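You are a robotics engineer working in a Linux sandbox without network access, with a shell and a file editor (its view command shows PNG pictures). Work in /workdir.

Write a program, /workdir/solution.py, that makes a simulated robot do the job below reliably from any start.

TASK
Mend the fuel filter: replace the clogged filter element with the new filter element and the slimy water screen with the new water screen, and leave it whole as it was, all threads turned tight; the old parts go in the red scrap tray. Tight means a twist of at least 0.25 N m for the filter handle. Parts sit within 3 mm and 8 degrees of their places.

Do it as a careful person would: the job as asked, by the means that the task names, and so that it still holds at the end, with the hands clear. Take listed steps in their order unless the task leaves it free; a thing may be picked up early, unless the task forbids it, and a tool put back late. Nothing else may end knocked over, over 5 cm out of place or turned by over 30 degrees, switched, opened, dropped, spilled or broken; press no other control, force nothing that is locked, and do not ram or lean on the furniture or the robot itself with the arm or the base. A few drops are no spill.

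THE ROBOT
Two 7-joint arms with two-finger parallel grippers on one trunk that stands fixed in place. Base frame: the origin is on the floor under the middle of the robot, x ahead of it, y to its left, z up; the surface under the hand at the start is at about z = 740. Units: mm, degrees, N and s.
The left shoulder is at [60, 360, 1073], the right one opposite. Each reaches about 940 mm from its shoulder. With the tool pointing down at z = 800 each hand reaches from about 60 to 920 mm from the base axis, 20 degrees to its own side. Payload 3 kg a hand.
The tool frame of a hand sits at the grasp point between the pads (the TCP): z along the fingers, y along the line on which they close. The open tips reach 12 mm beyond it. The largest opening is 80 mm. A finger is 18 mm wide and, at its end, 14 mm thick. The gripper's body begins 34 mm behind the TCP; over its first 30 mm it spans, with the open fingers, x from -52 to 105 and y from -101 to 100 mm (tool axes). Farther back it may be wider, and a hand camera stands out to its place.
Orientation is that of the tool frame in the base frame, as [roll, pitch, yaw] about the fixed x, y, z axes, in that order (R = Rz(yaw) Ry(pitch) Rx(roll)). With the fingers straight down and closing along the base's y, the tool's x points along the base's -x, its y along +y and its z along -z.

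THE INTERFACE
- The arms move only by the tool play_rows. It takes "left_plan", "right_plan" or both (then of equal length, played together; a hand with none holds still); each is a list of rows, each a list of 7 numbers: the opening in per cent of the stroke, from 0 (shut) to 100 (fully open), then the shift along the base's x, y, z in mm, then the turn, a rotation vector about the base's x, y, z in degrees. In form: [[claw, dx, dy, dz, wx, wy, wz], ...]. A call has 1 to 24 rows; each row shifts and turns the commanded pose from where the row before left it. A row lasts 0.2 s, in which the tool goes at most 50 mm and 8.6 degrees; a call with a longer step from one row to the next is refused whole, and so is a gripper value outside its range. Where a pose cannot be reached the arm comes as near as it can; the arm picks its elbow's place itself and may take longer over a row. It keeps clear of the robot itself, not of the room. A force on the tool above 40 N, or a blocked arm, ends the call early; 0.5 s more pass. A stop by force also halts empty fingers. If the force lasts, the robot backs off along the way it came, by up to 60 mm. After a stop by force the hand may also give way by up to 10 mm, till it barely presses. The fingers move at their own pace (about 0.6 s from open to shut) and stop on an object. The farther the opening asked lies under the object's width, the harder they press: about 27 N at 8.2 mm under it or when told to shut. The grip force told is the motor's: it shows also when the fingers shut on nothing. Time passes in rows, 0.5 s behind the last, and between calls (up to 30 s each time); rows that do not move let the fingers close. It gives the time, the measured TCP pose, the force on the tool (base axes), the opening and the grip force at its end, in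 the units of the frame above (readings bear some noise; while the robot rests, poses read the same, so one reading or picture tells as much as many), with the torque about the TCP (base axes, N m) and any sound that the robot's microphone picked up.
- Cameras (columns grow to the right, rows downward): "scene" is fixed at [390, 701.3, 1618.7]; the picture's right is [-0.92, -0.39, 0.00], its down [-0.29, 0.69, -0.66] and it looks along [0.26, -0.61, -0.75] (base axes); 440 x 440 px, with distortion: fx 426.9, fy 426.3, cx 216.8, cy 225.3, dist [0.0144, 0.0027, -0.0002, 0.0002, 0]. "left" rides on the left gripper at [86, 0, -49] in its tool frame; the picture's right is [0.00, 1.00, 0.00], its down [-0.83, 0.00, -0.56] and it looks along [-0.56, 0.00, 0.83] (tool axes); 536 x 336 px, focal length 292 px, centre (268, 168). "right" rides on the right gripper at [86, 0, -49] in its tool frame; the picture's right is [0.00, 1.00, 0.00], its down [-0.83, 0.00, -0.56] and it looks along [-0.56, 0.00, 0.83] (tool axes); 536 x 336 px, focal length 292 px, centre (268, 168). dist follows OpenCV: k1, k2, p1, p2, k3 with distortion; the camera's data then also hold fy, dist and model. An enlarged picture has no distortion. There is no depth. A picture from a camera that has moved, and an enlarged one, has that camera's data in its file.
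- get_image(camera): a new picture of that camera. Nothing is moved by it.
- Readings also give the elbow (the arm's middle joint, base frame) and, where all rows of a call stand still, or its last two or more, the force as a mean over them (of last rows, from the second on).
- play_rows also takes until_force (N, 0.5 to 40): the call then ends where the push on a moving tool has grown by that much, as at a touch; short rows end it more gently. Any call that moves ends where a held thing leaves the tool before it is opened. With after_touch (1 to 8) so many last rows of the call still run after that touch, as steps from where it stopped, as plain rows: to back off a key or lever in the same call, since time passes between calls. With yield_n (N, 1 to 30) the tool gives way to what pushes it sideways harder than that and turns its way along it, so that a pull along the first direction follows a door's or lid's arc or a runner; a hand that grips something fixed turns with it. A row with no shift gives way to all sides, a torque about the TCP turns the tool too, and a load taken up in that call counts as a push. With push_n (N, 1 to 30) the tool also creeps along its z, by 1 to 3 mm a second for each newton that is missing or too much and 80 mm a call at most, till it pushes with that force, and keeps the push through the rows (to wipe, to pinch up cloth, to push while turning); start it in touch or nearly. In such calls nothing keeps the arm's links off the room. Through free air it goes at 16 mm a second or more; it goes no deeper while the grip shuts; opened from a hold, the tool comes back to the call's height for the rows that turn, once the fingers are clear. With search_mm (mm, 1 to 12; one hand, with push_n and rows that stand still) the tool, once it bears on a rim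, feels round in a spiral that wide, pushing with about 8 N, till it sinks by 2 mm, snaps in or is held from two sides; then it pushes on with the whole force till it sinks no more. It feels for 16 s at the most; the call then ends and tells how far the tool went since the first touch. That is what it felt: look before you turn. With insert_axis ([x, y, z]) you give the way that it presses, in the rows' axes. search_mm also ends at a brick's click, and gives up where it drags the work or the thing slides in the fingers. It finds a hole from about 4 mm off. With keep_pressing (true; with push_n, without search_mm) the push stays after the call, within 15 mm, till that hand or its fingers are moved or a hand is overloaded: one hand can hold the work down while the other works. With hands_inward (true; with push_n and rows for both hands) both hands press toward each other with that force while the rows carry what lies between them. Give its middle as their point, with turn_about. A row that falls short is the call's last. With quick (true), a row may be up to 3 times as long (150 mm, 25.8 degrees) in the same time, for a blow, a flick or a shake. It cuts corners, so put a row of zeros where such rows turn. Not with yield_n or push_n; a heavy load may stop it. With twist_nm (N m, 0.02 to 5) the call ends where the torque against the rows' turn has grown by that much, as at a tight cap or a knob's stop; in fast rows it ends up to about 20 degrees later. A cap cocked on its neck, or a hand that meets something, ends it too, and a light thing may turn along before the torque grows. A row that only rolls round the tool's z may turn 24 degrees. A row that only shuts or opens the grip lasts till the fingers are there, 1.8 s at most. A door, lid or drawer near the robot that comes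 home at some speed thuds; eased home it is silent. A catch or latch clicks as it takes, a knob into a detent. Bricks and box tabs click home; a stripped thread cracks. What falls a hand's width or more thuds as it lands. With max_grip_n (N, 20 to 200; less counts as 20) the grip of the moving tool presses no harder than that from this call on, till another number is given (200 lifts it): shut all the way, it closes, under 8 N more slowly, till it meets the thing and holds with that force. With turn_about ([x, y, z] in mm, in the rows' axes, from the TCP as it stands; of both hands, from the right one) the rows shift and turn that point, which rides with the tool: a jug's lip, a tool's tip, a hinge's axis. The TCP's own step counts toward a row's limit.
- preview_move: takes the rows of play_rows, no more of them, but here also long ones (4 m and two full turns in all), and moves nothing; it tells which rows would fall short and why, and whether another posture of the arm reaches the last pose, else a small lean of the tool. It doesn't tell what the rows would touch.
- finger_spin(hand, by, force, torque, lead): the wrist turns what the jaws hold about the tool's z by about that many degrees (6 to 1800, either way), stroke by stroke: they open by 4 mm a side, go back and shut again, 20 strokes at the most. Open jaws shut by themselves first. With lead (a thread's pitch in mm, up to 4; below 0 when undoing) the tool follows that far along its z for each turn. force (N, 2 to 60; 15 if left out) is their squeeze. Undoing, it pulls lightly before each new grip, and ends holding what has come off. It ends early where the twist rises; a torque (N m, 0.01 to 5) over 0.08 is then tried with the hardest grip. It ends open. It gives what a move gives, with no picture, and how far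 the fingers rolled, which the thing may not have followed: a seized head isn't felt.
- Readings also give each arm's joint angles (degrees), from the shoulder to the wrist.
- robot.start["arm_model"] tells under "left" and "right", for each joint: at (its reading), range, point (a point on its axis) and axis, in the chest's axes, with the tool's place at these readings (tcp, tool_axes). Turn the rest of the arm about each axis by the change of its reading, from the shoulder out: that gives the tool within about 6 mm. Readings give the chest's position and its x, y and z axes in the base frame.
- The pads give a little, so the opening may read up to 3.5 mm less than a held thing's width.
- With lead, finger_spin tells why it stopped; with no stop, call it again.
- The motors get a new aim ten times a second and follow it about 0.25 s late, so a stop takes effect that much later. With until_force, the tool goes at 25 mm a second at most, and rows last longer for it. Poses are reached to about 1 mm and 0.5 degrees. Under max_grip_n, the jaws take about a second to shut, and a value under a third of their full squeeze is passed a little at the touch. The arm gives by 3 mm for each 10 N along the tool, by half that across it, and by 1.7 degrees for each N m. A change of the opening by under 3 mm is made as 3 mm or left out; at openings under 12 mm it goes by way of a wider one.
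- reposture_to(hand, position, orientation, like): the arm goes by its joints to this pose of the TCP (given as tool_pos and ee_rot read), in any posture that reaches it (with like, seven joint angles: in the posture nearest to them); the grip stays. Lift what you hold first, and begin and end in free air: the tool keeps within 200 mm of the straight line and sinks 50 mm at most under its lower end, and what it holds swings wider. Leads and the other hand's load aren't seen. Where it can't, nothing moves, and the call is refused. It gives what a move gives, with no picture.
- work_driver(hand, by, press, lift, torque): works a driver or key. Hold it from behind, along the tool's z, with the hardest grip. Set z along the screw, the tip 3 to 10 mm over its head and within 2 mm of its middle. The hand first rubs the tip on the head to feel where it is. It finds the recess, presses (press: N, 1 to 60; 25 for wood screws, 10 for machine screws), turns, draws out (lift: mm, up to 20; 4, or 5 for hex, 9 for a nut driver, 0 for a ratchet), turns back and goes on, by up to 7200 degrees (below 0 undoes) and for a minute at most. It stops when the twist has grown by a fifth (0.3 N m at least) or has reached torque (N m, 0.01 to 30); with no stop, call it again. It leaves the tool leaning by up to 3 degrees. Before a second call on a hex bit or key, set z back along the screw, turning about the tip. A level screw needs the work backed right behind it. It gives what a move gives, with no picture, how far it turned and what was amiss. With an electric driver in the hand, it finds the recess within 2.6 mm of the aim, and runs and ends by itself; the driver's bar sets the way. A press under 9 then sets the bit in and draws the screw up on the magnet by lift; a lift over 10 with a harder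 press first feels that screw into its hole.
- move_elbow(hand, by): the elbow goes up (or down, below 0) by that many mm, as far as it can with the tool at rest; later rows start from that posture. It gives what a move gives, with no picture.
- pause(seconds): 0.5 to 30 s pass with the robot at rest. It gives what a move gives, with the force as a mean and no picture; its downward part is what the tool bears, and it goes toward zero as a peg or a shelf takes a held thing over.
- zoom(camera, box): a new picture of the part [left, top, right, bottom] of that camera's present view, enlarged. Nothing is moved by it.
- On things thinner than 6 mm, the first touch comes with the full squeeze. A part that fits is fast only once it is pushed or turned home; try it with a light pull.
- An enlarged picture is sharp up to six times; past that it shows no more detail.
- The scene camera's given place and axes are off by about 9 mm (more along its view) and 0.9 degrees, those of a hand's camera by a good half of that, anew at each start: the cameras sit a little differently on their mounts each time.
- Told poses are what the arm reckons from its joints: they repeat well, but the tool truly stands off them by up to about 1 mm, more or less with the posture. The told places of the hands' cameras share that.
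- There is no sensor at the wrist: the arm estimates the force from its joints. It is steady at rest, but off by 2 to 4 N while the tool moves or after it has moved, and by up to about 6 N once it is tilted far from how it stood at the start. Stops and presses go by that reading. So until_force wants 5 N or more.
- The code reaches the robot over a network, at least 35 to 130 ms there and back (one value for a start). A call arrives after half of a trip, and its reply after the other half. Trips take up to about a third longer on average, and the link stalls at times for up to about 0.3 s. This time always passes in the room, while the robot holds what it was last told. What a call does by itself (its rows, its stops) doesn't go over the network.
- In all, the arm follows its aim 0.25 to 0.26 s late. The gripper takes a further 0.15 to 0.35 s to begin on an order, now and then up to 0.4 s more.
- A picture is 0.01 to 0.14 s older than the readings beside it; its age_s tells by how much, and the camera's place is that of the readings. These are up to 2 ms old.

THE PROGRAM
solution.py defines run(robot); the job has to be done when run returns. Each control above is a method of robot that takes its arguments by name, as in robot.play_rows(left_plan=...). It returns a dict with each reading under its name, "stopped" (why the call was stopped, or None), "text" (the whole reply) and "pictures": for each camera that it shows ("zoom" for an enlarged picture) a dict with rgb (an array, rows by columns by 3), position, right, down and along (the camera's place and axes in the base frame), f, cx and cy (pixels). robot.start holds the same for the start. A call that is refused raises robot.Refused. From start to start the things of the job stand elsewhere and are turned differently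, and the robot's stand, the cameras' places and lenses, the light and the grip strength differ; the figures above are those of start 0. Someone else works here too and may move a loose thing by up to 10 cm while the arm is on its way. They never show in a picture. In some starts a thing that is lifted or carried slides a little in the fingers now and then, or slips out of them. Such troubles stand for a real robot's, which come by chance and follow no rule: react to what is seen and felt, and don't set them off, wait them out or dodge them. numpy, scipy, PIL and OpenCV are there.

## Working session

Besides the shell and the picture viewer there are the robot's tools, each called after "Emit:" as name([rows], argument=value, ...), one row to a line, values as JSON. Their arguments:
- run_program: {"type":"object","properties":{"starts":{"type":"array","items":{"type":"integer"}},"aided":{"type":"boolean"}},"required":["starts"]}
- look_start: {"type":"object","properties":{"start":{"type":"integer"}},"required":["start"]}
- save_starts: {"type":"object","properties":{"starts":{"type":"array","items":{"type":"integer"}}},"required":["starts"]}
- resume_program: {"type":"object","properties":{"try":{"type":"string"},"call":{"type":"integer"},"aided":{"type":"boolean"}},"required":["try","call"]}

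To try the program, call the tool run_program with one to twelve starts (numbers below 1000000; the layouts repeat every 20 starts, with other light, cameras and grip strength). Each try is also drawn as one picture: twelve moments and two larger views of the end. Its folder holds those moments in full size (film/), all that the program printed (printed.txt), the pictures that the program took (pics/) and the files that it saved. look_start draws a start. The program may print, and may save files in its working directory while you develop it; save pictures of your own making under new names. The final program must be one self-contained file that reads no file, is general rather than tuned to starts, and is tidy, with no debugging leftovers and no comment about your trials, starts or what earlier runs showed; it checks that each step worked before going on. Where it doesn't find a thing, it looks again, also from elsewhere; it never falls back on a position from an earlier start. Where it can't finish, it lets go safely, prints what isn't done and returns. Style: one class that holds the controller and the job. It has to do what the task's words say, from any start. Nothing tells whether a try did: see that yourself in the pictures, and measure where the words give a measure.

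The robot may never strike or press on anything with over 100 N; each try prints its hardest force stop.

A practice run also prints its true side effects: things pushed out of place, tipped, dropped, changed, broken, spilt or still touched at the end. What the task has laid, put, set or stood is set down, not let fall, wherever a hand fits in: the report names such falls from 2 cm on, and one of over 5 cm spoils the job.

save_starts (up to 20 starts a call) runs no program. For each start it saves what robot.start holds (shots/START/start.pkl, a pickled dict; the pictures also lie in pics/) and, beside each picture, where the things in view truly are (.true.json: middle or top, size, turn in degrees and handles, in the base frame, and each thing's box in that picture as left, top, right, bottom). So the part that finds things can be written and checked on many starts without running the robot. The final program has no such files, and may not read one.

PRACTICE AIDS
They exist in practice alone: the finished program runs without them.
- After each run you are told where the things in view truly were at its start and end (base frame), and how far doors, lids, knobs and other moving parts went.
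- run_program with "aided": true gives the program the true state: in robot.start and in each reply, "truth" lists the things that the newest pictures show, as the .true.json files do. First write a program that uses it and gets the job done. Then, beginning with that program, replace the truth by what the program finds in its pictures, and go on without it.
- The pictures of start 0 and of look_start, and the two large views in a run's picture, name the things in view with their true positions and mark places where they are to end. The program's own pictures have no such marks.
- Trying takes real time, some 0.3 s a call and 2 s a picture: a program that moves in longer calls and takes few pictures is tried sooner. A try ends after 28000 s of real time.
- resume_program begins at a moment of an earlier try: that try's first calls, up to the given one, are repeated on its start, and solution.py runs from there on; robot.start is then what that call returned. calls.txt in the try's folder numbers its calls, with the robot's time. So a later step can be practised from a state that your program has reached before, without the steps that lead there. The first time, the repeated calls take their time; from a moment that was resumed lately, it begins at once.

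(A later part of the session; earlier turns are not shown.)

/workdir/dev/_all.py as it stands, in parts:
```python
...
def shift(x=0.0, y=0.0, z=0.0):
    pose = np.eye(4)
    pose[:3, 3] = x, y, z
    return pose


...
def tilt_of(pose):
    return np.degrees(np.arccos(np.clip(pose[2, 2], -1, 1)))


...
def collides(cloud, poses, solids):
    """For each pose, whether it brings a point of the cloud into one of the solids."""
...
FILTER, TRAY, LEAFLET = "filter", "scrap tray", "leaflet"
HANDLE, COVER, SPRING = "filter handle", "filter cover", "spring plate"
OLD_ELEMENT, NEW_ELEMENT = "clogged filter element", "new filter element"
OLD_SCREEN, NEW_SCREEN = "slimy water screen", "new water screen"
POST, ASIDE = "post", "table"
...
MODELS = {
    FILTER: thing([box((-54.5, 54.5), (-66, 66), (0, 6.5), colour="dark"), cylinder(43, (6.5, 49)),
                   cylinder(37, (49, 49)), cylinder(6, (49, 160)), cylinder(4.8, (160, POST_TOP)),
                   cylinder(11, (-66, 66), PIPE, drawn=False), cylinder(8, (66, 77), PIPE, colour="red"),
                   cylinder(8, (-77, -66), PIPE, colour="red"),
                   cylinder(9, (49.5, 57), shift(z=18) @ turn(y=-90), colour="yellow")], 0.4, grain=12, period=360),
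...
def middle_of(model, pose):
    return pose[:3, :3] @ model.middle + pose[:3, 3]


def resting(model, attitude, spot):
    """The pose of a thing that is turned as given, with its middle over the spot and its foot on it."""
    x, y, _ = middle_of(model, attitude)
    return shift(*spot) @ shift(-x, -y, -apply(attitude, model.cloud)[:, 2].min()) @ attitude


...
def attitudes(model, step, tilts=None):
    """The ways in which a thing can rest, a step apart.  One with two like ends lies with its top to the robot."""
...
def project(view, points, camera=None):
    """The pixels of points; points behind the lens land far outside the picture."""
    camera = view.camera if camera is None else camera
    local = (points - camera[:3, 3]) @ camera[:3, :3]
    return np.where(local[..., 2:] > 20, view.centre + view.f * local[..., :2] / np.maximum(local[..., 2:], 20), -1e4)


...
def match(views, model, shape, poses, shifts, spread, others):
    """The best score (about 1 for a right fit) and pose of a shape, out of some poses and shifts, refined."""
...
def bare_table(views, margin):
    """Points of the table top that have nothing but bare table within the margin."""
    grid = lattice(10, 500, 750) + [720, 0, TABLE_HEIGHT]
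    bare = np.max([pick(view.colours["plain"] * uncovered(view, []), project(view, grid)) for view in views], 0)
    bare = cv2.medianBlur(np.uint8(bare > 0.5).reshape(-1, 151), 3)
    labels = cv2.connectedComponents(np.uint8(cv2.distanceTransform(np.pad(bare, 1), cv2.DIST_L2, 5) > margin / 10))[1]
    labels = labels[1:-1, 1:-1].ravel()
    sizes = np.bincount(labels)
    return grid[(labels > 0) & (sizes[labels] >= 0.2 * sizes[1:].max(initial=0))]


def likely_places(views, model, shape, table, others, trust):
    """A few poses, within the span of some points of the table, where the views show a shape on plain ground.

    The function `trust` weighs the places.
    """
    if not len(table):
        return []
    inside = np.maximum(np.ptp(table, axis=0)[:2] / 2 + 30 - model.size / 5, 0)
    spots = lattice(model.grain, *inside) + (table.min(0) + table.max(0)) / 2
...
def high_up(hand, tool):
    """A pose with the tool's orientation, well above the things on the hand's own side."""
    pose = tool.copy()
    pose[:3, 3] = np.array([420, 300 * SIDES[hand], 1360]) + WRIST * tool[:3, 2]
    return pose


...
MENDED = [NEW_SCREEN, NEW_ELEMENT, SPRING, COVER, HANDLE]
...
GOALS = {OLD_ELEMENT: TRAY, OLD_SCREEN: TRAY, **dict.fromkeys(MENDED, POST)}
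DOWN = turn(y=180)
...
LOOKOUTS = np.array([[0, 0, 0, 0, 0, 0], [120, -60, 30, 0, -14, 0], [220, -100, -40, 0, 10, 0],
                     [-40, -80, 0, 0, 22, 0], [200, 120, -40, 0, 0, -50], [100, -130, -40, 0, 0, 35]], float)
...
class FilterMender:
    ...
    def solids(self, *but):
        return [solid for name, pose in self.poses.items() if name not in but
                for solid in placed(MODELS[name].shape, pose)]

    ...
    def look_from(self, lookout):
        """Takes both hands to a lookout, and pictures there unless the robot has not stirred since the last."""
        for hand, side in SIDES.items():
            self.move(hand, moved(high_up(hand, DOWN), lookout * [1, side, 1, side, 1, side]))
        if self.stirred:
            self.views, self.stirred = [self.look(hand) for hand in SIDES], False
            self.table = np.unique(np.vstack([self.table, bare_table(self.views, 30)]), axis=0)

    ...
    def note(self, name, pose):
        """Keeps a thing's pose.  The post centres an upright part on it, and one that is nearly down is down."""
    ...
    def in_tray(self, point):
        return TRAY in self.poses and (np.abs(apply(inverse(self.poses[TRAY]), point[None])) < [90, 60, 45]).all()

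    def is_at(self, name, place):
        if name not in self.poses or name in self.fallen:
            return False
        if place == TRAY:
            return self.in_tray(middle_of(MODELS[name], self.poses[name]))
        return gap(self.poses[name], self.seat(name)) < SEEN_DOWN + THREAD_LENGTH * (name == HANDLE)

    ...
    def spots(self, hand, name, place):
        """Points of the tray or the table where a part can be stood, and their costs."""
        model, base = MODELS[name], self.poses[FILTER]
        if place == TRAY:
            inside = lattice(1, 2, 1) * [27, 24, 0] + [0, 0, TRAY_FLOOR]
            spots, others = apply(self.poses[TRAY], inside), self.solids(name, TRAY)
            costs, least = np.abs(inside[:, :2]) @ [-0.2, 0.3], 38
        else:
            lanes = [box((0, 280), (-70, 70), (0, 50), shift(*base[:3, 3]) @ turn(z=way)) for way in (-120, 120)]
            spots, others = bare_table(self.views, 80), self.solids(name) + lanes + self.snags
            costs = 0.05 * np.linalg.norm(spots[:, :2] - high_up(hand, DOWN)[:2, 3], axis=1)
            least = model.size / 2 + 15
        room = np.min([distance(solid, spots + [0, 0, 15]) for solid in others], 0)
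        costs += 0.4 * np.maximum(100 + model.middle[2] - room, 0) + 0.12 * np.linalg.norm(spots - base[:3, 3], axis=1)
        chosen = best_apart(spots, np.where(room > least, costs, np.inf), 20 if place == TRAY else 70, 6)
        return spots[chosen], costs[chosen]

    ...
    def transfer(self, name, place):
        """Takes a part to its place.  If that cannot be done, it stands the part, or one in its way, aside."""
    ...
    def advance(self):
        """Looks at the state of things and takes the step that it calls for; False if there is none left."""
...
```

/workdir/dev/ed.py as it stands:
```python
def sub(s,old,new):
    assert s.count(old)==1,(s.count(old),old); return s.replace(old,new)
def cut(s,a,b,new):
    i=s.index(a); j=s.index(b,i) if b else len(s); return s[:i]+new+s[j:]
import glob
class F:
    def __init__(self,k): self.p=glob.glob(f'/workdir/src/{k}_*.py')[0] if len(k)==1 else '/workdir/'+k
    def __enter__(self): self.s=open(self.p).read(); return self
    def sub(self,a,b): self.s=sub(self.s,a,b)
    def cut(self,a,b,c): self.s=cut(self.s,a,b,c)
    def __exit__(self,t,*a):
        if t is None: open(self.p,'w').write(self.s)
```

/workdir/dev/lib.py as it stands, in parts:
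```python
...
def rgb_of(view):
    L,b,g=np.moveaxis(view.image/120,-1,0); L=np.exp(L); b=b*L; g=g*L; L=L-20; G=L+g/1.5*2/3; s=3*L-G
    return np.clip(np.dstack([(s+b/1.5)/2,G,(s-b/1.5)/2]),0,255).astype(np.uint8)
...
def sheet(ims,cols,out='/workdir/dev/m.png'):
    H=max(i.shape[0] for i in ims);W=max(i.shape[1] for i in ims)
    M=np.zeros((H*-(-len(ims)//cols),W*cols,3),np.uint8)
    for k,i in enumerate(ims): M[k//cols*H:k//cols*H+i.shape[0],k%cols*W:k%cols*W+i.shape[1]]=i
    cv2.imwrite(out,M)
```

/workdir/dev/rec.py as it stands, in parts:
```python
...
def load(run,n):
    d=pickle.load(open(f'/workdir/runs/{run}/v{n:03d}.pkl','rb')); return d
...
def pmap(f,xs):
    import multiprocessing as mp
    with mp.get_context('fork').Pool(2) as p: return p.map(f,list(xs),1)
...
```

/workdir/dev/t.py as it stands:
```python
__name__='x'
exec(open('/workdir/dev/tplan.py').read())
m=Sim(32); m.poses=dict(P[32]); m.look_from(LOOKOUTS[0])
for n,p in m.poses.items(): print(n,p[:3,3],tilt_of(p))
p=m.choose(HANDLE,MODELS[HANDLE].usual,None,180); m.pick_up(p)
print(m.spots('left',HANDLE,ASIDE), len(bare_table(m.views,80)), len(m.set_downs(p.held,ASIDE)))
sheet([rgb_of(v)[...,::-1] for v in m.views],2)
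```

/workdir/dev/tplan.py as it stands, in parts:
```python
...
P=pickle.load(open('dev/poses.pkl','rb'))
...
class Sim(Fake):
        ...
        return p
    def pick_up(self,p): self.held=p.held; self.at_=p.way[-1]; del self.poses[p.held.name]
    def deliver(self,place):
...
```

```bash
cd /workdir; export OMP_NUM_THREADS=1 OPENBLAS_NUM_THREADS=1; cat >> dev/t.py <<'E'
ims=[]
for v in m.views:
    im=rgb_of(v).copy()
    for mg,c in ((30,(0,255,255)),(55,(255,0,255)),(80,(0,255,0))):
        for q in project(v,bare_table(m.views,mg)): cv2.circle(im,(int(q[0]),int(q[1])),1,c,-1)
    ims.append(cv2.resize(im,None,fx=1.5,fy=1.5))
sheet(ims,2)
E
python dev/t.py >/dev/null; grep -h "release filter handle" runs/0*_start52/log.txt runs/0*_start32/log.txt
```

```text
  release filter handle [449.7 450.5 758.2] [1.8, -0.6, -0.2]
  release filter handle [639.8   9.9 924. ] [0.4, 0.2, 1.3]
```

View /workdir/dev/m.png

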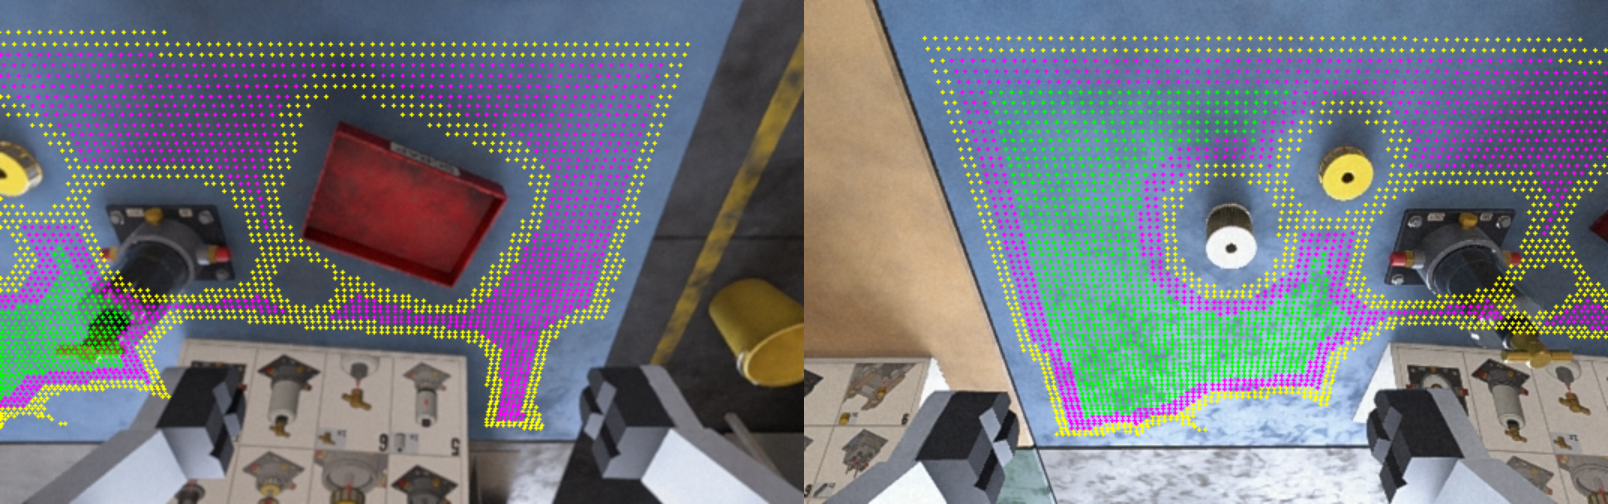

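```bash
cd /workdir; export OMP_NUM_THREADS=1 OPENBLAS_NUM_THREADS=1; python - <<'E'
exec(open('dev/ed.py').read())
with F('c') as f:
    f.cut("    bare = cv2.medianBlur(np.uint8(bare > 0.5)","def likely_places",'''    bare = cv2.medianBlur(np.uint8(bare > 0.5).reshape(-1, 151), 3)
    room = 10 * cv2.distanceTransform(np.pad(bare, 1), cv2.DIST_L2, 5)[1:-1, 1:-1]
    patches = cv2.connectedComponents(np.uint8(room > 30))[1].ravel()
    sizes = np.bincount(patches)
    return grid[(room.ravel() > margin) & (sizes[patches] >= 0.2 * sizes[1:].max(initial=0))]


''')
with F('e') as f:
    f.sub("""            spots, others = bare_table(self.views, 80), self.solids(name) + lanes + self.snags
            costs = 0.05 * np.linalg.norm(spots[:, :2] - high_up(hand, DOWN)[:2, 3], axis=1)
""","""            spots, others = bare_table(self.views, 70), self.solids(name) + lanes + self.snags
            stretch = np.linalg.norm(spots[:, :2] - self.arms[hand].points[0, :2], axis=1)
            costs = 0.05 * np.abs(stretch - 420) + np.maximum(stretch - 740, 0)
""")
E
time python dev/tplan.py
```

```text
20 14s |han>No l0/0 460,110|cov>ta r0/165 440,-120|pla>ta l0/75 440,220|ele>sc l50/15|scr>sc l25/0|scr>po l50/-62|ele>po r50/-15|pla>po l0/75|cov>po l0/165|han>po l0/180|han>No l0/-180
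21 10s |han>No l0/0 500,60|cov>ta l0/60 480,370|pla>ta l0/15 440,170|ele>sc l50/15|scr>sc l25/0|scr>po r50/58|ele>po l50/-71|pla>po l0/-120|cov>po l0/60|han>po l0/180|han>No l0/-180
22 8s |han>No l0/0 430,10|cov>ta r0/0 780,-210|pla>ta l0/0 430,90|ele>sc l50/15|scr>sc l25/30|scr>po r50/-11|ele>po r50/71|pla>po l0/105|cov>po r0/105|han>po l0/180|han>No l0/-180
23 8s |han>No l0/0 440,100|cov>ta r0/0 770,-170|pla>ta l0/0 690,330|ele>sc l50/15|scr>sc l25/-120|scr>po l50/-116|ele>po l50/23|pla>po l0/-135|cov>po r0/-135|han>po l0/180|han>No l0/-180
24 9s |han>No l0/0 440,-60|cov>ta r0/0 790,-240|pla>ta r0/105 480,-400|ele>sc l50/0|scr>sc l25/15|scr>po r50/-34|ele>po r50/-64|pla>po r0/-120|cov>po r0/120|han>po l0/180|han>No l0/-180
25 9s |han>No l0/0 430,10|cov>ta r0/0 540,-430|pla>ta r0/0 430,-70|ele>sc l50/15|scr>sc l25/-120|scr>po r50/-36|ele>po r50/56|pla>po l0/105|cov>po r0/105|han>po l0/180|han>No l0/-180
26 8s |han>No l0/0 450,-40|cov>ta r0/0 760,-290|pla>ta r0/0 450,-110|ele>sc l50/15|scr>sc l25/0|scr>po r45/69|ele>po r50/52|pla>po l0/60|cov>po r0/-30|han>po l0/0|han>No l0/180
27 10s |han>No l0/0 440,-90|cov>ta r0/0 710,-440|pla>ta r0/-135 780,-220|ele>sc l50/15|scr>sc l25/30|scr>po r45/126|ele>po r50/142|pla>po r0/-135|cov>po r0/135|han>po l0/0|han>No l0/180
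28 8s |han>No l0/0 440,10|cov>ta r0/0 780,-210|pla>ta l0/0 720,190|ele>sc l50/30|scr>sc l25/0|scr>po l50/2|ele>po r50/98|pla>po l0/-150|cov>po r0/-60|han>po l0/180|han>No l0/-180
29 8s |han>No r0/180 520,-100|cov>ta r0/-75 470,-440|pla>ta r0/0 460,-210|ele>sc l50/-60|scr>sc l25/-15|scr>po r50/-15|ele>po r50/49|pla>po r0/-30|cov>po r0/-75|han>po r0/0|han>No r0/0
30 10s |han>No l0/0 470,-30|cov>ta l0/-135 480,350|pla>ta r0/0 440,-140|ele>sc l50/0|scr>sc l25/0|scr>po r50/-30|ele>po r50/52|pla>po l0/105|cov>po l0/-135|han>po l0/180|han>No l0/-180
31 10s |han>No l0/0 470,-30|cov>ta r0/-75 470,-420|pla>ta r0/0 450,-130|ele>sc l50/15|scr>sc l25/0|scr>po r50/-6|ele>po r50/-23|pla>po l0/45|cov>po r0/-75|han>po l0/0|han>No l0/180
32 8s |han>No l0/0 440,10|cov>ta r0/0 780,-200|pla>ta r0/0 440,-70|ele>sc l50/30|scr>sc l25/-120|scr>po l50/15|ele>po r50/86|pla>po l0/-30|cov>po r0/-30|han>po l0/0|han>No l0/180
33 10s |han>No l0/0 450,60|cov>ta r0/0 780,-190|pla>ta l0/0 450,130|ele>sc l50/30|scr>sc l25/-60|scr>po r45/71|ele>po r50/56|pla>po l0/135|cov>po r0/135|han>po l0/180|han>No l0/-180
34 19s |han>No l0/0 550,110|cov>ta l-10/105 470,360|pla>ta l0/135 470,210|ele>sc l50/15|scr>sc l25/0|scr>po r50/62|ele>po l50/26|pla>po l0/135|cov>po l-10/105 9s|han>po l0/180|han>No l0/-180
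35 9s |han>No l0/0 440,10|cov>ta r0/0 540,-430|pla>ta l0/0 450,80|ele>sc l50/15|scr>sc l25/-120|scr>po r50/-24|ele>po r50/60|pla>po l0/-45|cov>po r0/-45|han>po l0/180|han>No l0/-180
36 9s |han>No l0/0 450,10|cov>ta r0/0 790,-240|pla>ta l0/150 740,160|ele>sc l50/15|scr>sc l25/0|scr>po r50/88|ele>po r50/49|pla>po l0/150|cov>po r0/120|han>po l0/180|han>No l0/-180
37 16s |han>No r0/180 570,-50|cov>ta r-10/-120 470,-180|pla>ta r0/-150 530,60|ele>sc l50/-45|scr>sc l25/0|scr>po r50/34|ele>po r50/49|pla>po r0/-150|cov>po r-10/-120 7s|han>po r0/180|han>No r0/0
38 8s |han>No l0/0 440,20|cov>ta r0/0 770,-170|pla>ta r0/105 480,-350|ele>sc l50/15|scr>sc l25/-120|scr>po r50/-36|ele>po r50/-34|pla>po r0/-165|cov>po r0/15|han>po l0/0|han>No l0/180
39 11s |han>No l0/0 470,-40|cov>ta r0/0 790,-320|pla>ta r0/0 440,-140|ele>sc l50/15|scr>sc l25/0|scr>po r50/-15|ele>po r50/60|pla>po l0/135|cov>po r0/135|han>po l0/180|han>No l0/-180
real	1m47.433s
user	3m21.701s
sys	0m1.657s
```

```bash
cd /workdir; export OMP_NUM_THREADS=1 OPENBLAS_NUM_THREADS=1; cat > dev/tdrop.py <<'E'
__name__='x'
exec(open('/workdir/dev/tplan.py').read())
ORDER=[(HANDLE,ASIDE),(COVER,ASIDE),(SPRING,ASIDE),(OLD_ELEMENT,TRAY),(OLD_SCREEN,TRAY)]+[(n,POST) for n in MENDED]
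def states(s):
    m=Sim(s); m.poses=dict(P[s]); m.look_from(LOOKOUTS[0]); out=[dict(m.poses)]
    for k in range(10): m.advance(); out.append(dict(m.poses))
    return out
import os
if not os.path.exists('dev/states.pkl'): pickle.dump(dict(zip(range(20,40),pmap(states,range(20,40)))),open('dev/states.pkl','wb'))
ST=pickle.load(open('dev/states.pkl','rb'))
def setup(seed):
    rng=np.random.default_rng(seed); s=20+seed%20; k=rng.integers(10); name,place=ORDER[k]; model=MODELS[name]
    m=Sim(s); m.poses=dict(ST[s][k]); a=m.poses.pop(name)[:3,3]; b=ST[s][k+1][name][:3,3]
    tilt=rng.choice(model.tilts); 
    while 1:
        spot=a+(b-a)*rng.random()+rng.normal(0,60,3); spot[2]=740+4*m.in_tray(np.r_[spot[:2],740])
        att=attitudes(model,5,(tilt,)); pose=resting(model,att[rng.integers(len(att))],spot)
        if 400<spot[0]<950 and not collides(model.cloud,[shift(z=.5)@pose],m.solids())[0]: break
    m.note(name,pose); m.fallen.add(name)
    return m,name,place,pose,s
def case(seed):
    m,name,place,pose,s=setup(seed); t=time.time(); ok=False
    d=m.deliver
    def deliver(place): n=m.held.name; d(place); m.fallen.discard(n)
    m.deliver=deliver
    try:
        for i in range(4):
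            if m.is_at(name,GOALS[name]): ok=True; break
            m.transfer(name,GOALS[name])
        ok=m.is_at(name,GOALS[name])
    except (RuntimeError,StopIteration) as e: m.out+=f' !!{e!r}'[:30]
    return ok,f"{seed} {name} T{tilt_of(pose):.0f} at {middle_of(MODELS[name],pose)[:2].round()} relF {(middle_of(MODELS[name],pose)-m.poses[FILTER][:3,3])[:2].round()} tray={m.in_tray(pose[:3,3])} {time.time()-t:.0f}s {m.out}"
if sys.argv[1:]:
    a=[int(x) for x in sys.argv[2:]]
    R=pmap(case,range(*a) if sys.argv[1]=='r' else a)
    for ok,r in R: print('ok  ' if ok else 'FAIL',r)
    print(sum(ok for ok,_ in R),'of',len(R))
E
sed -i 's/^    def pick_up(self,p): self.held=p.held/    def pick_up(self,p): self.held=p.held/' dev/tplan.py; (time python dev/tdrop.py r 0 100 > dev/tdrop.out) 2>&1 | grep real; cut -c1-230 dev/tdrop.out | grep -v "^ok .* T0 "
```

```text
real	0m0.656s
```

```bash
cd /workdir; export OMP_NUM_THREADS=1 OPENBLAS_NUM_THREADS=1; sed -i "1s/.*/__name__='__mc__'/" dev/tdrop.py; sed -i "s/^exec(open('\/workdir\/dev\/tplan.py').read())/exec(open('\/workdir\/dev\/tplan.py').read()); __name__='__main__'/" dev/tdrop.py; (time python dev/tdrop.py r 0 100 > dev/tdrop.out) 2>&1 | tail -12; cut -c1-230 dev/tdrop.out | grep -v "^ok .* T0 "
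```

```text
real	4m26.827s
user	8m33.049s
sys	0m3.683s
ok   0 filter cover T90 at [560. -79.] relF [-182.  -89.] tray=False 2s |cov>po NONE|cov>ta r-20/-40 440,-60|cov>po l0/-30
FAIL 1 slimy water screen T90 at [771. 265.] relF [ 31. 254.] tray=True 1s |scr>sc NONE|scr>ta NONE !!RuntimeError('neither hand 
ok   4 spring plate T180 at [ 662. -177.] relF [  22. -135.] tray=False 5s |pla>po NONE|pla>ta r180/-180 488,-400 T116|pla>po NONE|pla>ta r100/-180 480,-400|pla>po r0/-75
ok   5 new filter element T90 at [572. -85.] relF [-68. -96.] tray=False 3s |ele>po NONE|ele>ta r90/120 770,-160|ele>po r50/45
ok   6 slimy water screen T90 at [479.  55.] relF [-162.   95.] tray=False 1s |scr>sc l60/-135
ok   7 filter handle T90 at [ 521. -120.] relF [-120.  -29.] tray=False 2s |han>po NONE|han>ta r60/-140 440,-90|han>po l0/135
FAIL 9 slimy water screen T90 at [820.  52.] relF [ 79. 143.] tray=False 2s |scr>sc NONE|scr>ta NONE !!RuntimeError('neither hand 
ok   10 spring plate T180 at [ 445. -103.] relF [-244.  -64.] tray=False 8s |pla>po NONE|pla>ta r180/165 448,-142 T116|pla>po NONE|pla>ta r90/165 440,-140|pla>po l0/-120
ok   13 filter cover T180 at [717.  28.] relF [ 78. -32.] tray=False 4s |cov>po NONE|cov>ta r120/-90 529,-350 T90|cov>po NONE|cov>ta l-20/0 450,470|cov>po l0/-165
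FAIL 14 filter cover T180 at [617. 255.] relF [-174.  195.] tray=False 9s |cov>po NONE|cov>ta l120/135 529,360 T90|cov>po NONE|cov>ta r-20/0 470,-250|cov>po NONE|cov>ta r0/150 470,-250|cov>po NONE|cov>ta r0/150 470,-250
FAIL 15 filter handle T180 at [517. -46.] relF [-123.  -56.] tray=False 0s |han>po NONE|han>ta NONE !!RuntimeError('neither hand 
ok   16 new water screen T90 at [767.  46.] relF [127.  35.] tray=False 2s |scr>po NONE|scr>ta l70/170 450,80|scr>po r50/-30
ok   17 spring plate T180 at [608. -27.] relF [-183.   13.] tray=False 7s |pla>po NONE|pla>ta l180/-150 528,72 T116|pla>po NONE|pla>ta l90/-165 520,70|pla>po r0/-150
FAIL 18 filter cover T90 at [ 717. -108.] relF [  77. -117.] tray=False 1s |cov>po NONE|cov>ta NONE !!RuntimeError('neither hand 
FAIL 19 new water screen T0 at [782. -37.] relF [92.  3.] tray=False 6s |scr>po NONE|scr>ta NONE|ele>ta r50/60 480,-390|scr>po NONE|scr>ta NONE !!RuntimeError('neither hand 
ok   21 clogged filter element T90 at [634. 233.] relF [-107.  222.] tray=False 2s |ele>sc l50/-160
ok   22 spring plate T116 at [545. -76.] relF [-95. -87.] tray=False 6s |pla>po NONE|pla>ta r155/-15 438,-70 T116|pla>po NONE|pla>ta l90/-180 430,90|pla>po l0/-30
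FAIL 23 filter handle T180 at [508. -54.] relF [-132. -113.] tray=False 2s |han>po NONE|han>ta NONE|ele>ta l50/98 440,90|han>po NONE|han>ta NONE !!RuntimeError('neither hand 
FAIL 26 filter cover T90 at [ 801. -138.] relF [160. -97.] tray=False 10s |cov>po NONE|cov>ta r120/85 527,-465 T90|cov>po NONE|cov>ta r120/165 527,-465 T90|cov>po NONE|cov>ta r120/165 527,-465 T90|cov>po NONE|cov>ta r120/165 527,-
FAIL 27 filter handle T180 at [ 488. -201.] relF [-153. -110.] tray=False 8s |han>po NONE|han>ta NONE|ele>ta r50/-23 440,-90|han>po NONE|han>ta NONE|ele>ta r50/-30 440,-90|han>po NONE|han>ta NONE|ele>ta r50/-30 440,-90|han>po NONE
ok   28 new filter element T90 at [ 782. -115.] relF [ 140. -125.] tray=False 6s |ele>po NONE|ele>ta NONE|cov>ta r0/0 720,-310|ele>po NONE|ele>ta r90/105 480,-370|ele>po r50/120
ok   31 new water screen T90 at [ 794. -257.] relF [ 105. -217.] tray=False 0s |scr>po r50/-145
FAIL 33 filter cover T90 at [736. -45.] relF [  96. -105.] tray=False 1s |cov>po NONE|cov>ta NONE !!RuntimeError('neither hand 
ok   35 filter cover T90 at [ 591. -160.] relF [ -49. -171.] tray=False 2s |cov>po NONE|cov>ta r45/-90 470,-400|cov>po r0/165
ok   37 filter cover T180 at [500. -93.] relF [-291.  -53.] tray=False 15s |cov>po NONE|cov>ta r120/-120 529,-180 T90|cov>po NONE|cov>ta l-20/0 470,80|cov>po r-10/180 10s
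ok   38 spring plate T116 at [ 598. -360.] relF [ -41. -370.] tray=False 4s |pla>po NONE|pla>ta NONE|ele>ta r50/86 450,-350|pla>po NONE|pla>ta r90/-80 630,-350|pla>po r0/-105
ok   39 filter handle T90 at [599. -92.] relF [-90. -52.] tray=False 4s |han>po NONE|han>ta r-110/-130 483,-54 T90|han>po NONE|han>ta r60/165 470,-50|han>po l0/45
ok   40 new water screen T90 at [636.  52.] relF [-105.   42.] tray=False 2s |scr>po NONE|scr>ta l70/100 480,430|scr>po l50/-60
ok   41 new filter element T90 at [ 584. -116.] relF [-157. -127.] tray=False 1s |ele>po r50/150
FAIL 42 filter handle T180 at [461.   9.] relF [-179.   -2.] tray=False 0s |han>po NONE|han>ta NONE !!RuntimeError('neither hand 
ok   43 new water screen T90 at [641. 229.] relF [  1. 169.] tray=False 3s |scr>po NONE|scr>ta l90/165 460,500|scr>po l50/-120
FAIL 45 filter handle T90 at [549.  61.] relF [-91.  50.] tray=False 0s |han>po NONE|han>ta NONE !!RuntimeError('neither hand 
FAIL 46 new water screen T90 at [750. -47.] relF [109.  -7.] tray=False 1s |scr>po NONE|scr>ta NONE !!RuntimeError('neither hand 
FAIL 47 filter handle T180 at [526. -74.] relF [-115.   17.] tray=False 0s |han>po NONE|han>ta NONE !!RuntimeError('neither hand 
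ok   48 filter cover T90 at [685. -95.] relF [  43. -105.] tray=False 2s |cov>po NONE|cov>ta r-20/40 780,-210|cov>po r0/-120
ok   49 filter handle T90 at [ 624. -187.] relF [-117.  -97.] tray=False 2s |han>po NONE|han>ta r60/120 520,-100|han>po r0/-150
ok   50 spring plate T180 at [ 688. -139.] relF [  -1. -100.] tray=False 7s |pla>po NONE|pla>ta r180/120 448,-142 T116|pla>po NONE|pla>ta r90/165 440,-140|pla>po l0/-120
ok   51 clogged filter element T90 at [688. 110.] relF [ -2. 150.] tray=False 1s |ele>sc l65/-115
ok   52 filter handle T90 at [552.   5.] relF [-89.  -6.] tray=False 3s |han>po NONE|han>ta l-110/175 453,14 T90|han>po NONE|han>ta l60/-165 440,10|han>po l0/135
FAIL 55 filter handle T180 at [511.  59.] relF [-129.   49.] tray=False 0s |han>po NONE|han>ta NONE !!RuntimeError('neither hand 
ok   56 clogged filter element T90 at [745.  67.] relF [106.  56.] tray=False 1s |ele>sc l90/145
FAIL 57 filter handle T180 at [672. -25.] relF [-118.   15.] tray=False 0s |han>po NONE|han>ta NONE !!RuntimeError('neither hand 
FAIL 59 spring plate T116 at [579. -31.] relF [-110.    9.] tray=False 3s |pla>po NONE|pla>ta NONE|han>ta r0/180 450,-80|pla>po NONE|pla>ta NONE !!RuntimeError('neither hand 
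ok   62 slimy water screen T90 at [522.  22.] relF [-118.   11.] tray=False 1s |scr>sc l70/-105
ok   63 slimy water screen T90 at [408. 309.] relF [-232.  249.] tray=False 3s |scr>sc l90/-155
ok   64 new water screen T90 at [ 570. -281.] relF [ -70. -239.] tray=False 0s |scr>po r50/150
FAIL 66 filter handle T180 at [ 553. -104.] relF [-88. -63.] tray=False 0s |han>po NONE|han>ta NONE !!RuntimeError('neither hand 
ok   67 spring plate T116 at [ 756. -226.] relF [ 114. -135.] tray=False 12s |pla>po NONE|pla>ta r100/150 440,-170|pla>po r0/120 10s
ok   69 filter handle T90 at [ 588. -101.] relF [-153.  -10.] tray=False 2s |han>po NONE|han>ta r60/-160 520,-100|han>po r0/-15
FAIL 72 filter handle T180 at [476. -91.] relF [-165. -102.] tray=False 0s |han>po NONE|han>ta NONE !!RuntimeError('neither hand 
ok   73 filter cover T90 at [715. -96.] relF [  75. -157.] tray=False 2s |cov>po NONE|cov>ta r70/-30 770,-170|cov>po r0/-30
FAIL 74 filter cover T180 at [625. 228.] relF [-165.  168.] tray=False 9s |cov>po NONE|cov>ta l120/135 529,360 T90|cov>po NONE|cov>ta r-20/0 470,-250|cov>po NONE|cov>ta r0/150 470,-250|cov>po NONE|cov>ta r0/150 470,-250
ok   76 new water screen T90 at [775.  73.] relF [136.  63.] tray=False 2s |scr>po NONE|scr>ta l60/145 450,80|scr>po r50/-30
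FAIL 77 filter handle T180 at [ 828. -142.] relF [  38. -102.] tray=False 2s |han>po NONE|han>ta NONE|scr>ta r50/34 580,-40|han>po NONE|han>ta NONE !!RuntimeError('neither hand 
ok   78 spring plate T116 at [603. -87.] relF [-36. -96.] tray=False 6s |pla>po NONE|pla>ta r155/60 488,-352 T116|pla>po NONE|pla>ta r100/165 480,-350|pla>po r0/135
FAIL 79 filter cover T180 at [593. -42.] relF [-96.  -2.] tray=False 12s |cov>po NONE|cov>ta r120/-120 529,-420 T90|cov>po NONE|cov>ta r120/180 529,-420 T90|cov>po NONE|cov>ta r120/180 529,-420 T90|cov>po NONE|cov>ta r120/180 529,
FAIL 80 filter handle T180 at [430.  36.] relF [-311.   26.] tray=False 0s |han>po NONE|han>ta NONE !!RuntimeError('neither hand 
FAIL 81 filter handle T90 at [647.  52.] relF [-94.  40.] tray=False 0s |han>po NONE|han>ta NONE !!RuntimeError('neither hand 
ok   82 spring plate T180 at [525.  -9.] relF [-115.  -20.] tray=False 7s |pla>po NONE|pla>ta l180/-180 438,90 T116|pla>po NONE|pla>ta l90/-180 430,90|pla>po l0/-30
ok   84 new filter element T90 at [ 557. -173.] relF [ -83. -131.] tray=False 1s |ele>po l50/-155
ok   86 filter handle T90 at [524.   3.] relF [-117.   44.] tray=False 2s |han>po NONE|han>ta l60/90 450,-40|han>po l0/-15
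ok   87 new filter element T90 at [ 651. -209.] relF [  10. -118.] tray=False 0s |ele>po r50/-115
ok   89 filter cover T90 at [ 535. -258.] relF [-206. -167.] tray=False 2s |cov>po NONE|cov>ta r-20/105 440,-220|cov>po r0/165
ok   92 slimy water screen T90 at [557. -47.] relF [-84. -58.] tray=False 1s |scr>sc l60/-150
FAIL 93 filter handle T180 at [557.  81.] relF [-82.  21.] tray=False 0s |han>po NONE|han>ta NONE !!RuntimeError('neither hand 
FAIL 95 slimy water screen T90 at [771. 299.] relF [130. 288.] tray=False 1s |scr>sc NONE|scr>ta NONE !!RuntimeError('neither hand 
FAIL 96 filter cover T180 at [ 630. -165.] relF [  -9. -175.] tray=False 12s |cov>po NONE|cov>ta r120/-135 529,-400 T90|cov>po NONE|cov>ta r120/180 529,-400 T90|cov>po NONE|cov>ta r120/180 529,-400 T90|cov>po NONE|cov>ta r120/180 
ok   97 filter cover T180 at [ 626. -160.] relF [-164. -119.] tray=False 15s |cov>po NONE|cov>ta r120/-135 529,-180 T90|cov>po NONE|cov>ta l-20/0 470,80|cov>po r-10/180 10s
ok   98 clogged filter element T90 at [711. 213.] relF [ 72. 203.] tray=True 1s |ele>sc l60/145
FAIL 99 filter handle T90 at [597.   1.] relF [-92.  41.] tray=False 0s |han>po NONE|han>ta NONE !!RuntimeError('neither hand 
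72 of 100
```

```bash
cd /workdir; export OMP_NUM_THREADS=1 OPENBLAS_NUM_THREADS=1; cat > dev/drops.py <<'E'
import re,glob,pickle,sys,numpy as np
np.set_printoptions(precision=0,suppress=True)
for f in sorted(sum((glob.glob(f'/workdir/runs/{p}*/log.txt') for p in sys.argv[1:]),[])):
    L=open(f).read().splitlines(); run=f.split('/')[-2]; F=None; forced=False; pin=None
    for i,l in enumerate(L):
        m=re.match(r'filter \[(.*?)\]',l)
        if m: F=np.array(m[1].split(),float)
        if l.startswith('TORTURE'): forced=True
        m=re.match(r'MISHAP RuntimeError: the (.*) is not in the fingers',l)
        if m:
            name=m[1]; v=next((int(re.match(r'  rec v(\d+)',x)[1]) for x in L[i:] if x.startswith('  rec v')),None)
            z=next((re.search(r'z=\[(.*?)\]',x)[1] for x in L[i::-1] if 'z=[' in x),'')
            t=None
            for k in range(v or 999,(v or 0)+12):
                try: d=pickle.load(open(f'/workdir/runs/{run}/v{k:03d}.pkl','rb'))
                except FileNotFoundError: break
                t0=d['truth'].get(name)
                if t0 and t0.get('t') and t0['t']>=pickle.load(open(f'/workdir/runs/{run}/v{v:03d}.pkl','rb'))['state']['t']-12: t=t0; break
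            print(run,'forced ' if forced else 'natural',name,'| at',z if not forced else '','|',t and (np.array(t['centre'])-[*F[:2],740],t.get('tilt'))); forced=False
E
python dev/drops.py 018 019 020 021 022 | sort -k2,2 -s
```

```text
022_start61 forced  clogged filter element | at  | None
022_start61 forced  new water screen | at  | None
022_start61 forced  new water screen | at  | None
022_start62 forced  spring plate | at  | None
022_start62 forced  slimy water screen | at  | None
022_start64 forced  filter handle | at  | None
022_start64 forced  slimy water screen | at  | None
022_start64 forced  new water screen | at  | None
022_start66 forced  filter cover | at  | None
022_start66 forced  new water screen | at  | None
022_start68 forced  filter handle | at  | None
022_start68 forced  filter cover | at  | None
022_start68 forced  clogged filter element | at  | None
022_start69 forced  filter cover | at  | None
022_start69 forced  clogged filter element | at  | None
022_start69 forced  new filter element | at  | None
022_start70 forced  filter handle | at  | None
022_start70 forced  clogged filter element | at  | None
022_start71 forced  filter handle | at  | None
022_start71 forced  new water screen | at  | None
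022_start71 forced  filter cover | at  | None
022_start73 forced  spring plate | at  | None
022_start73 forced  clogged filter element | at  | None
022_start73 forced  slimy water screen | at  | None
022_start74 forced  filter cover | at  | None
022_start74 forced  slimy water screen | at  | None
022_start74 forced  new water screen | at  | None
022_start76 forced  filter handle | at  | None
022_start76 forced  spring plate | at  | None
022_start76 forced  slimy water screen | at  | None
022_start77 forced  new water screen | at  | None
019_start23 natural filter cover | at 760.0, -109.3, 1056.4 | None
019_start23 natural filter cover | at 706.8, -117.6, 820.3 | None
019_start23 natural filter cover | at 706.8, -117.6, 820.3 | None
019_start25 natural filter cover | at 638.3, 11.0, 1046.7 | None
020_start42 natural spring plate | at 526.5, -223.5, 872.0 | None
020_start42 natural spring plate | at 594.1, -84.4, 918.0 | None
021_start52 natural new filter element | at 606.7, -265.9, 830.8 | None
021_start54 natural filter cover | at 480.6, 360.8, 903.5 | None
021_start54 natural new filter element | at 569.3, -32.3, 834.4 | None
021_start56 natural filter cover | at 799.5, -220.3, 902.1 | None
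021_start56 natural clogged filter element | at 639.4, 9.0, 939.0 | None
021_start65 natural slimy water screen | at 639.4, 9.8, 894.5 | None
021_start67 natural filter cover | at 532.7, 286.2, 1002.3 | None
021_start67 natural new filter element | at 556.9, -210.2, 830.9 | None
021_start67 natural new filter element | at 604.3, -149.9, 958.1 | None
022_start61 natural filter cover | at 741.5, 12.1, 982.0 | None
022_start71 natural clogged filter element | at 692.2, -40.0, 974.0 | None
022_start73 natural filter handle | at 449.7, 60.1, 863.3 | None
022_start73 natural filter cover | at 639.7, 59.2, 882.7 | None
022_start77 natural filter cover | at 480.1, -178.0, 903.6 | None
```

```bash
cd /workdir; export OMP_NUM_THREADS=1 OPENBLAS_NUM_THREADS=1; python - <<'E'
s=open('dev/drops.py').read()
s=s.replace("if t0 and t0.get('t') and t0['t']>=pickle.load(open(f'/workdir/runs/{run}/v{v:03d}.pkl','rb'))['state']['t']-12: t=t0; break","t=t0; break")
s=s.replace("if x.startswith('  rec v'))","if x.startswith('  rec v') and name in x)")
open('dev/drops.py','w').write(s)
E
python dev/drops.py 018 019 020 021 022 | sort -k2,2 -s
```

```text
022_start61 forced  clogged filter element | at  | (array([  2., 192.,  32.]), 0)
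022_start61 forced  new water screen | at  | (array([ -32., -156.,   12.]), 180)
022_start61 forced  new water screen | at  | (array([ -73., -298.,   12.]), 0)
022_start62 forced  spring plate | at  | (array([138.,  -5.,  15.]), 115)
022_start62 forced  slimy water screen | at  | (array([-104.,   88.,   27.]), 90)
022_start64 forced  filter handle | at  | (array([ -4., 165.,  14.]), 0)
022_start64 forced  slimy water screen | at  | (array([-127.,  158.,   16.]), 0)
022_start64 forced  new water screen | at  | (array([-80., -79.,  16.]), 171)
022_start66 forced  filter cover | at  | (array([ -0.,  -1., 101.]), 0)
022_start66 forced  new water screen | at  | (array([ 65., -35.,  20.]), 161)
022_start68 forced  filter handle | at  | (array([-138.,    1.,   14.]), 0)
022_start68 forced  filter cover | at  | (array([ 151., -200.,   59.]), 0)
022_start68 forced  clogged filter element | at  | (array([-77., 234.,  32.]), 0)
022_start69 forced  filter cover | at  | (array([-201., -348.,   59.]), 0)
022_start69 forced  clogged filter element | at  | (array([ 10., 240.,  32.]), 90)
022_start69 forced  new filter element | at  | (array([  18., -128.,   28.]), 90)
022_start70 forced  filter handle | at  | (array([-116.,    2.,   11.]), 90)
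022_start70 forced  clogged filter element | at  | (array([ 24., 202.,  32.]), 0)
022_start71 forced  filter handle | at  | (array([-236.,   86.,   11.]), 90)
022_start71 forced  new water screen | at  | (array([  13., -126.,   12.]), 180)
022_start71 forced  filter cover | at  | (array([-121.,   16.,   36.]), 90)
022_start73 forced  spring plate | at  | (array([-103., -184.,    9.]), 0)
022_start73 forced  clogged filter element | at  | (array([-44., 222.,  32.]), 0)
022_start73 forced  slimy water screen | at  | (array([ -1., 211.,  31.]), 90)
022_start74 forced  filter cover | at  | (array([-197.,  196.,   59.]), 0)
022_start74 forced  slimy water screen | at  | (array([ -5.,   0., 176.]), 33)
022_start74 forced  new water screen | at  | (array([ -35., -154.,   12.]), 0)
022_start76 forced  filter handle | at  | (array([100., 161.,  14.]), 0)
022_start76 forced  spring plate | at  | (array([-181.,    3.,    9.]), 0)
022_start76 forced  slimy water screen | at  | (array([-50., 121.,  12.]), 180)
022_start77 forced  new water screen | at  | (array([  27., -170.,   12.]), 0)
019_start23 natural filter cover | at 760.0, -109.3, 1056.4 | (array([ 184., -260.,   36.]), 90)
019_start23 natural filter cover | at 706.8, -117.6, 820.3 | (array([  93., -205.,   36.]), 90)
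019_start23 natural filter cover | at 706.8, -117.6, 820.3 | None
019_start25 natural filter cover | at 638.3, 11.0, 1046.7 | (array([ -2.,  -1., 135.]), 8)
020_start42 natural spring plate | at 526.5, -223.5, 872.0 | (array([-132., -266.,    9.]), 0)
020_start42 natural spring plate | at 594.1, -84.4, 918.0 | (array([ -57., -129.,    9.]), 0)
021_start52 natural new filter element | at 606.7, -265.9, 830.8 | (array([ -34., -275.,   28.]), 0)
021_start54 natural filter cover | at 480.6, 360.8, 903.5 | (array([-311.,  298.,   59.]), 0)
021_start54 natural new filter element | at 569.3, -32.3, 834.4 | (array([-226.,  -98.,   28.]), 0)
021_start56 natural filter cover | at 799.5, -220.3, 902.1 | (array([ 160., -230.,   59.]), 0)
021_start56 natural clogged filter element | at 639.4, 9.0, 939.0 | (array([ 0.,  1., 94.]), 0)
021_start65 natural slimy water screen | at 639.4, 9.8, 894.5 | (array([ 0.,  1., 54.]), 0)
021_start67 natural filter cover | at 532.7, 286.2, 1002.3 | (array([-188.,  524.,   36.]), 90)
021_start67 natural new filter element | at 556.9, -210.2, 830.9 | (array([ -76., -122.,   28.]), 0)
021_start67 natural new filter element | at 604.3, -149.9, 958.1 | (array([ -92., -112.,   28.]), 90)
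022_start61 natural filter cover | at 741.5, 12.1, 982.0 | (array([ -1.,  -0., 101.]), 0)
022_start71 natural clogged filter element | at 692.2, -40.0, 974.0 | (array([-0., -0., 94.]), 0)
022_start73 natural filter handle | at 449.7, 60.1, 863.3 | (array([-166.,    0.,   14.]), 0)
022_start73 natural filter cover | at 639.7, 59.2, 882.7 | (array([ 130., -270.,   59.]), 0)
022_start77 natural filter cover | at 480.1, -178.0, 903.6 | (array([-307., -139.,   59.]), 0)
```

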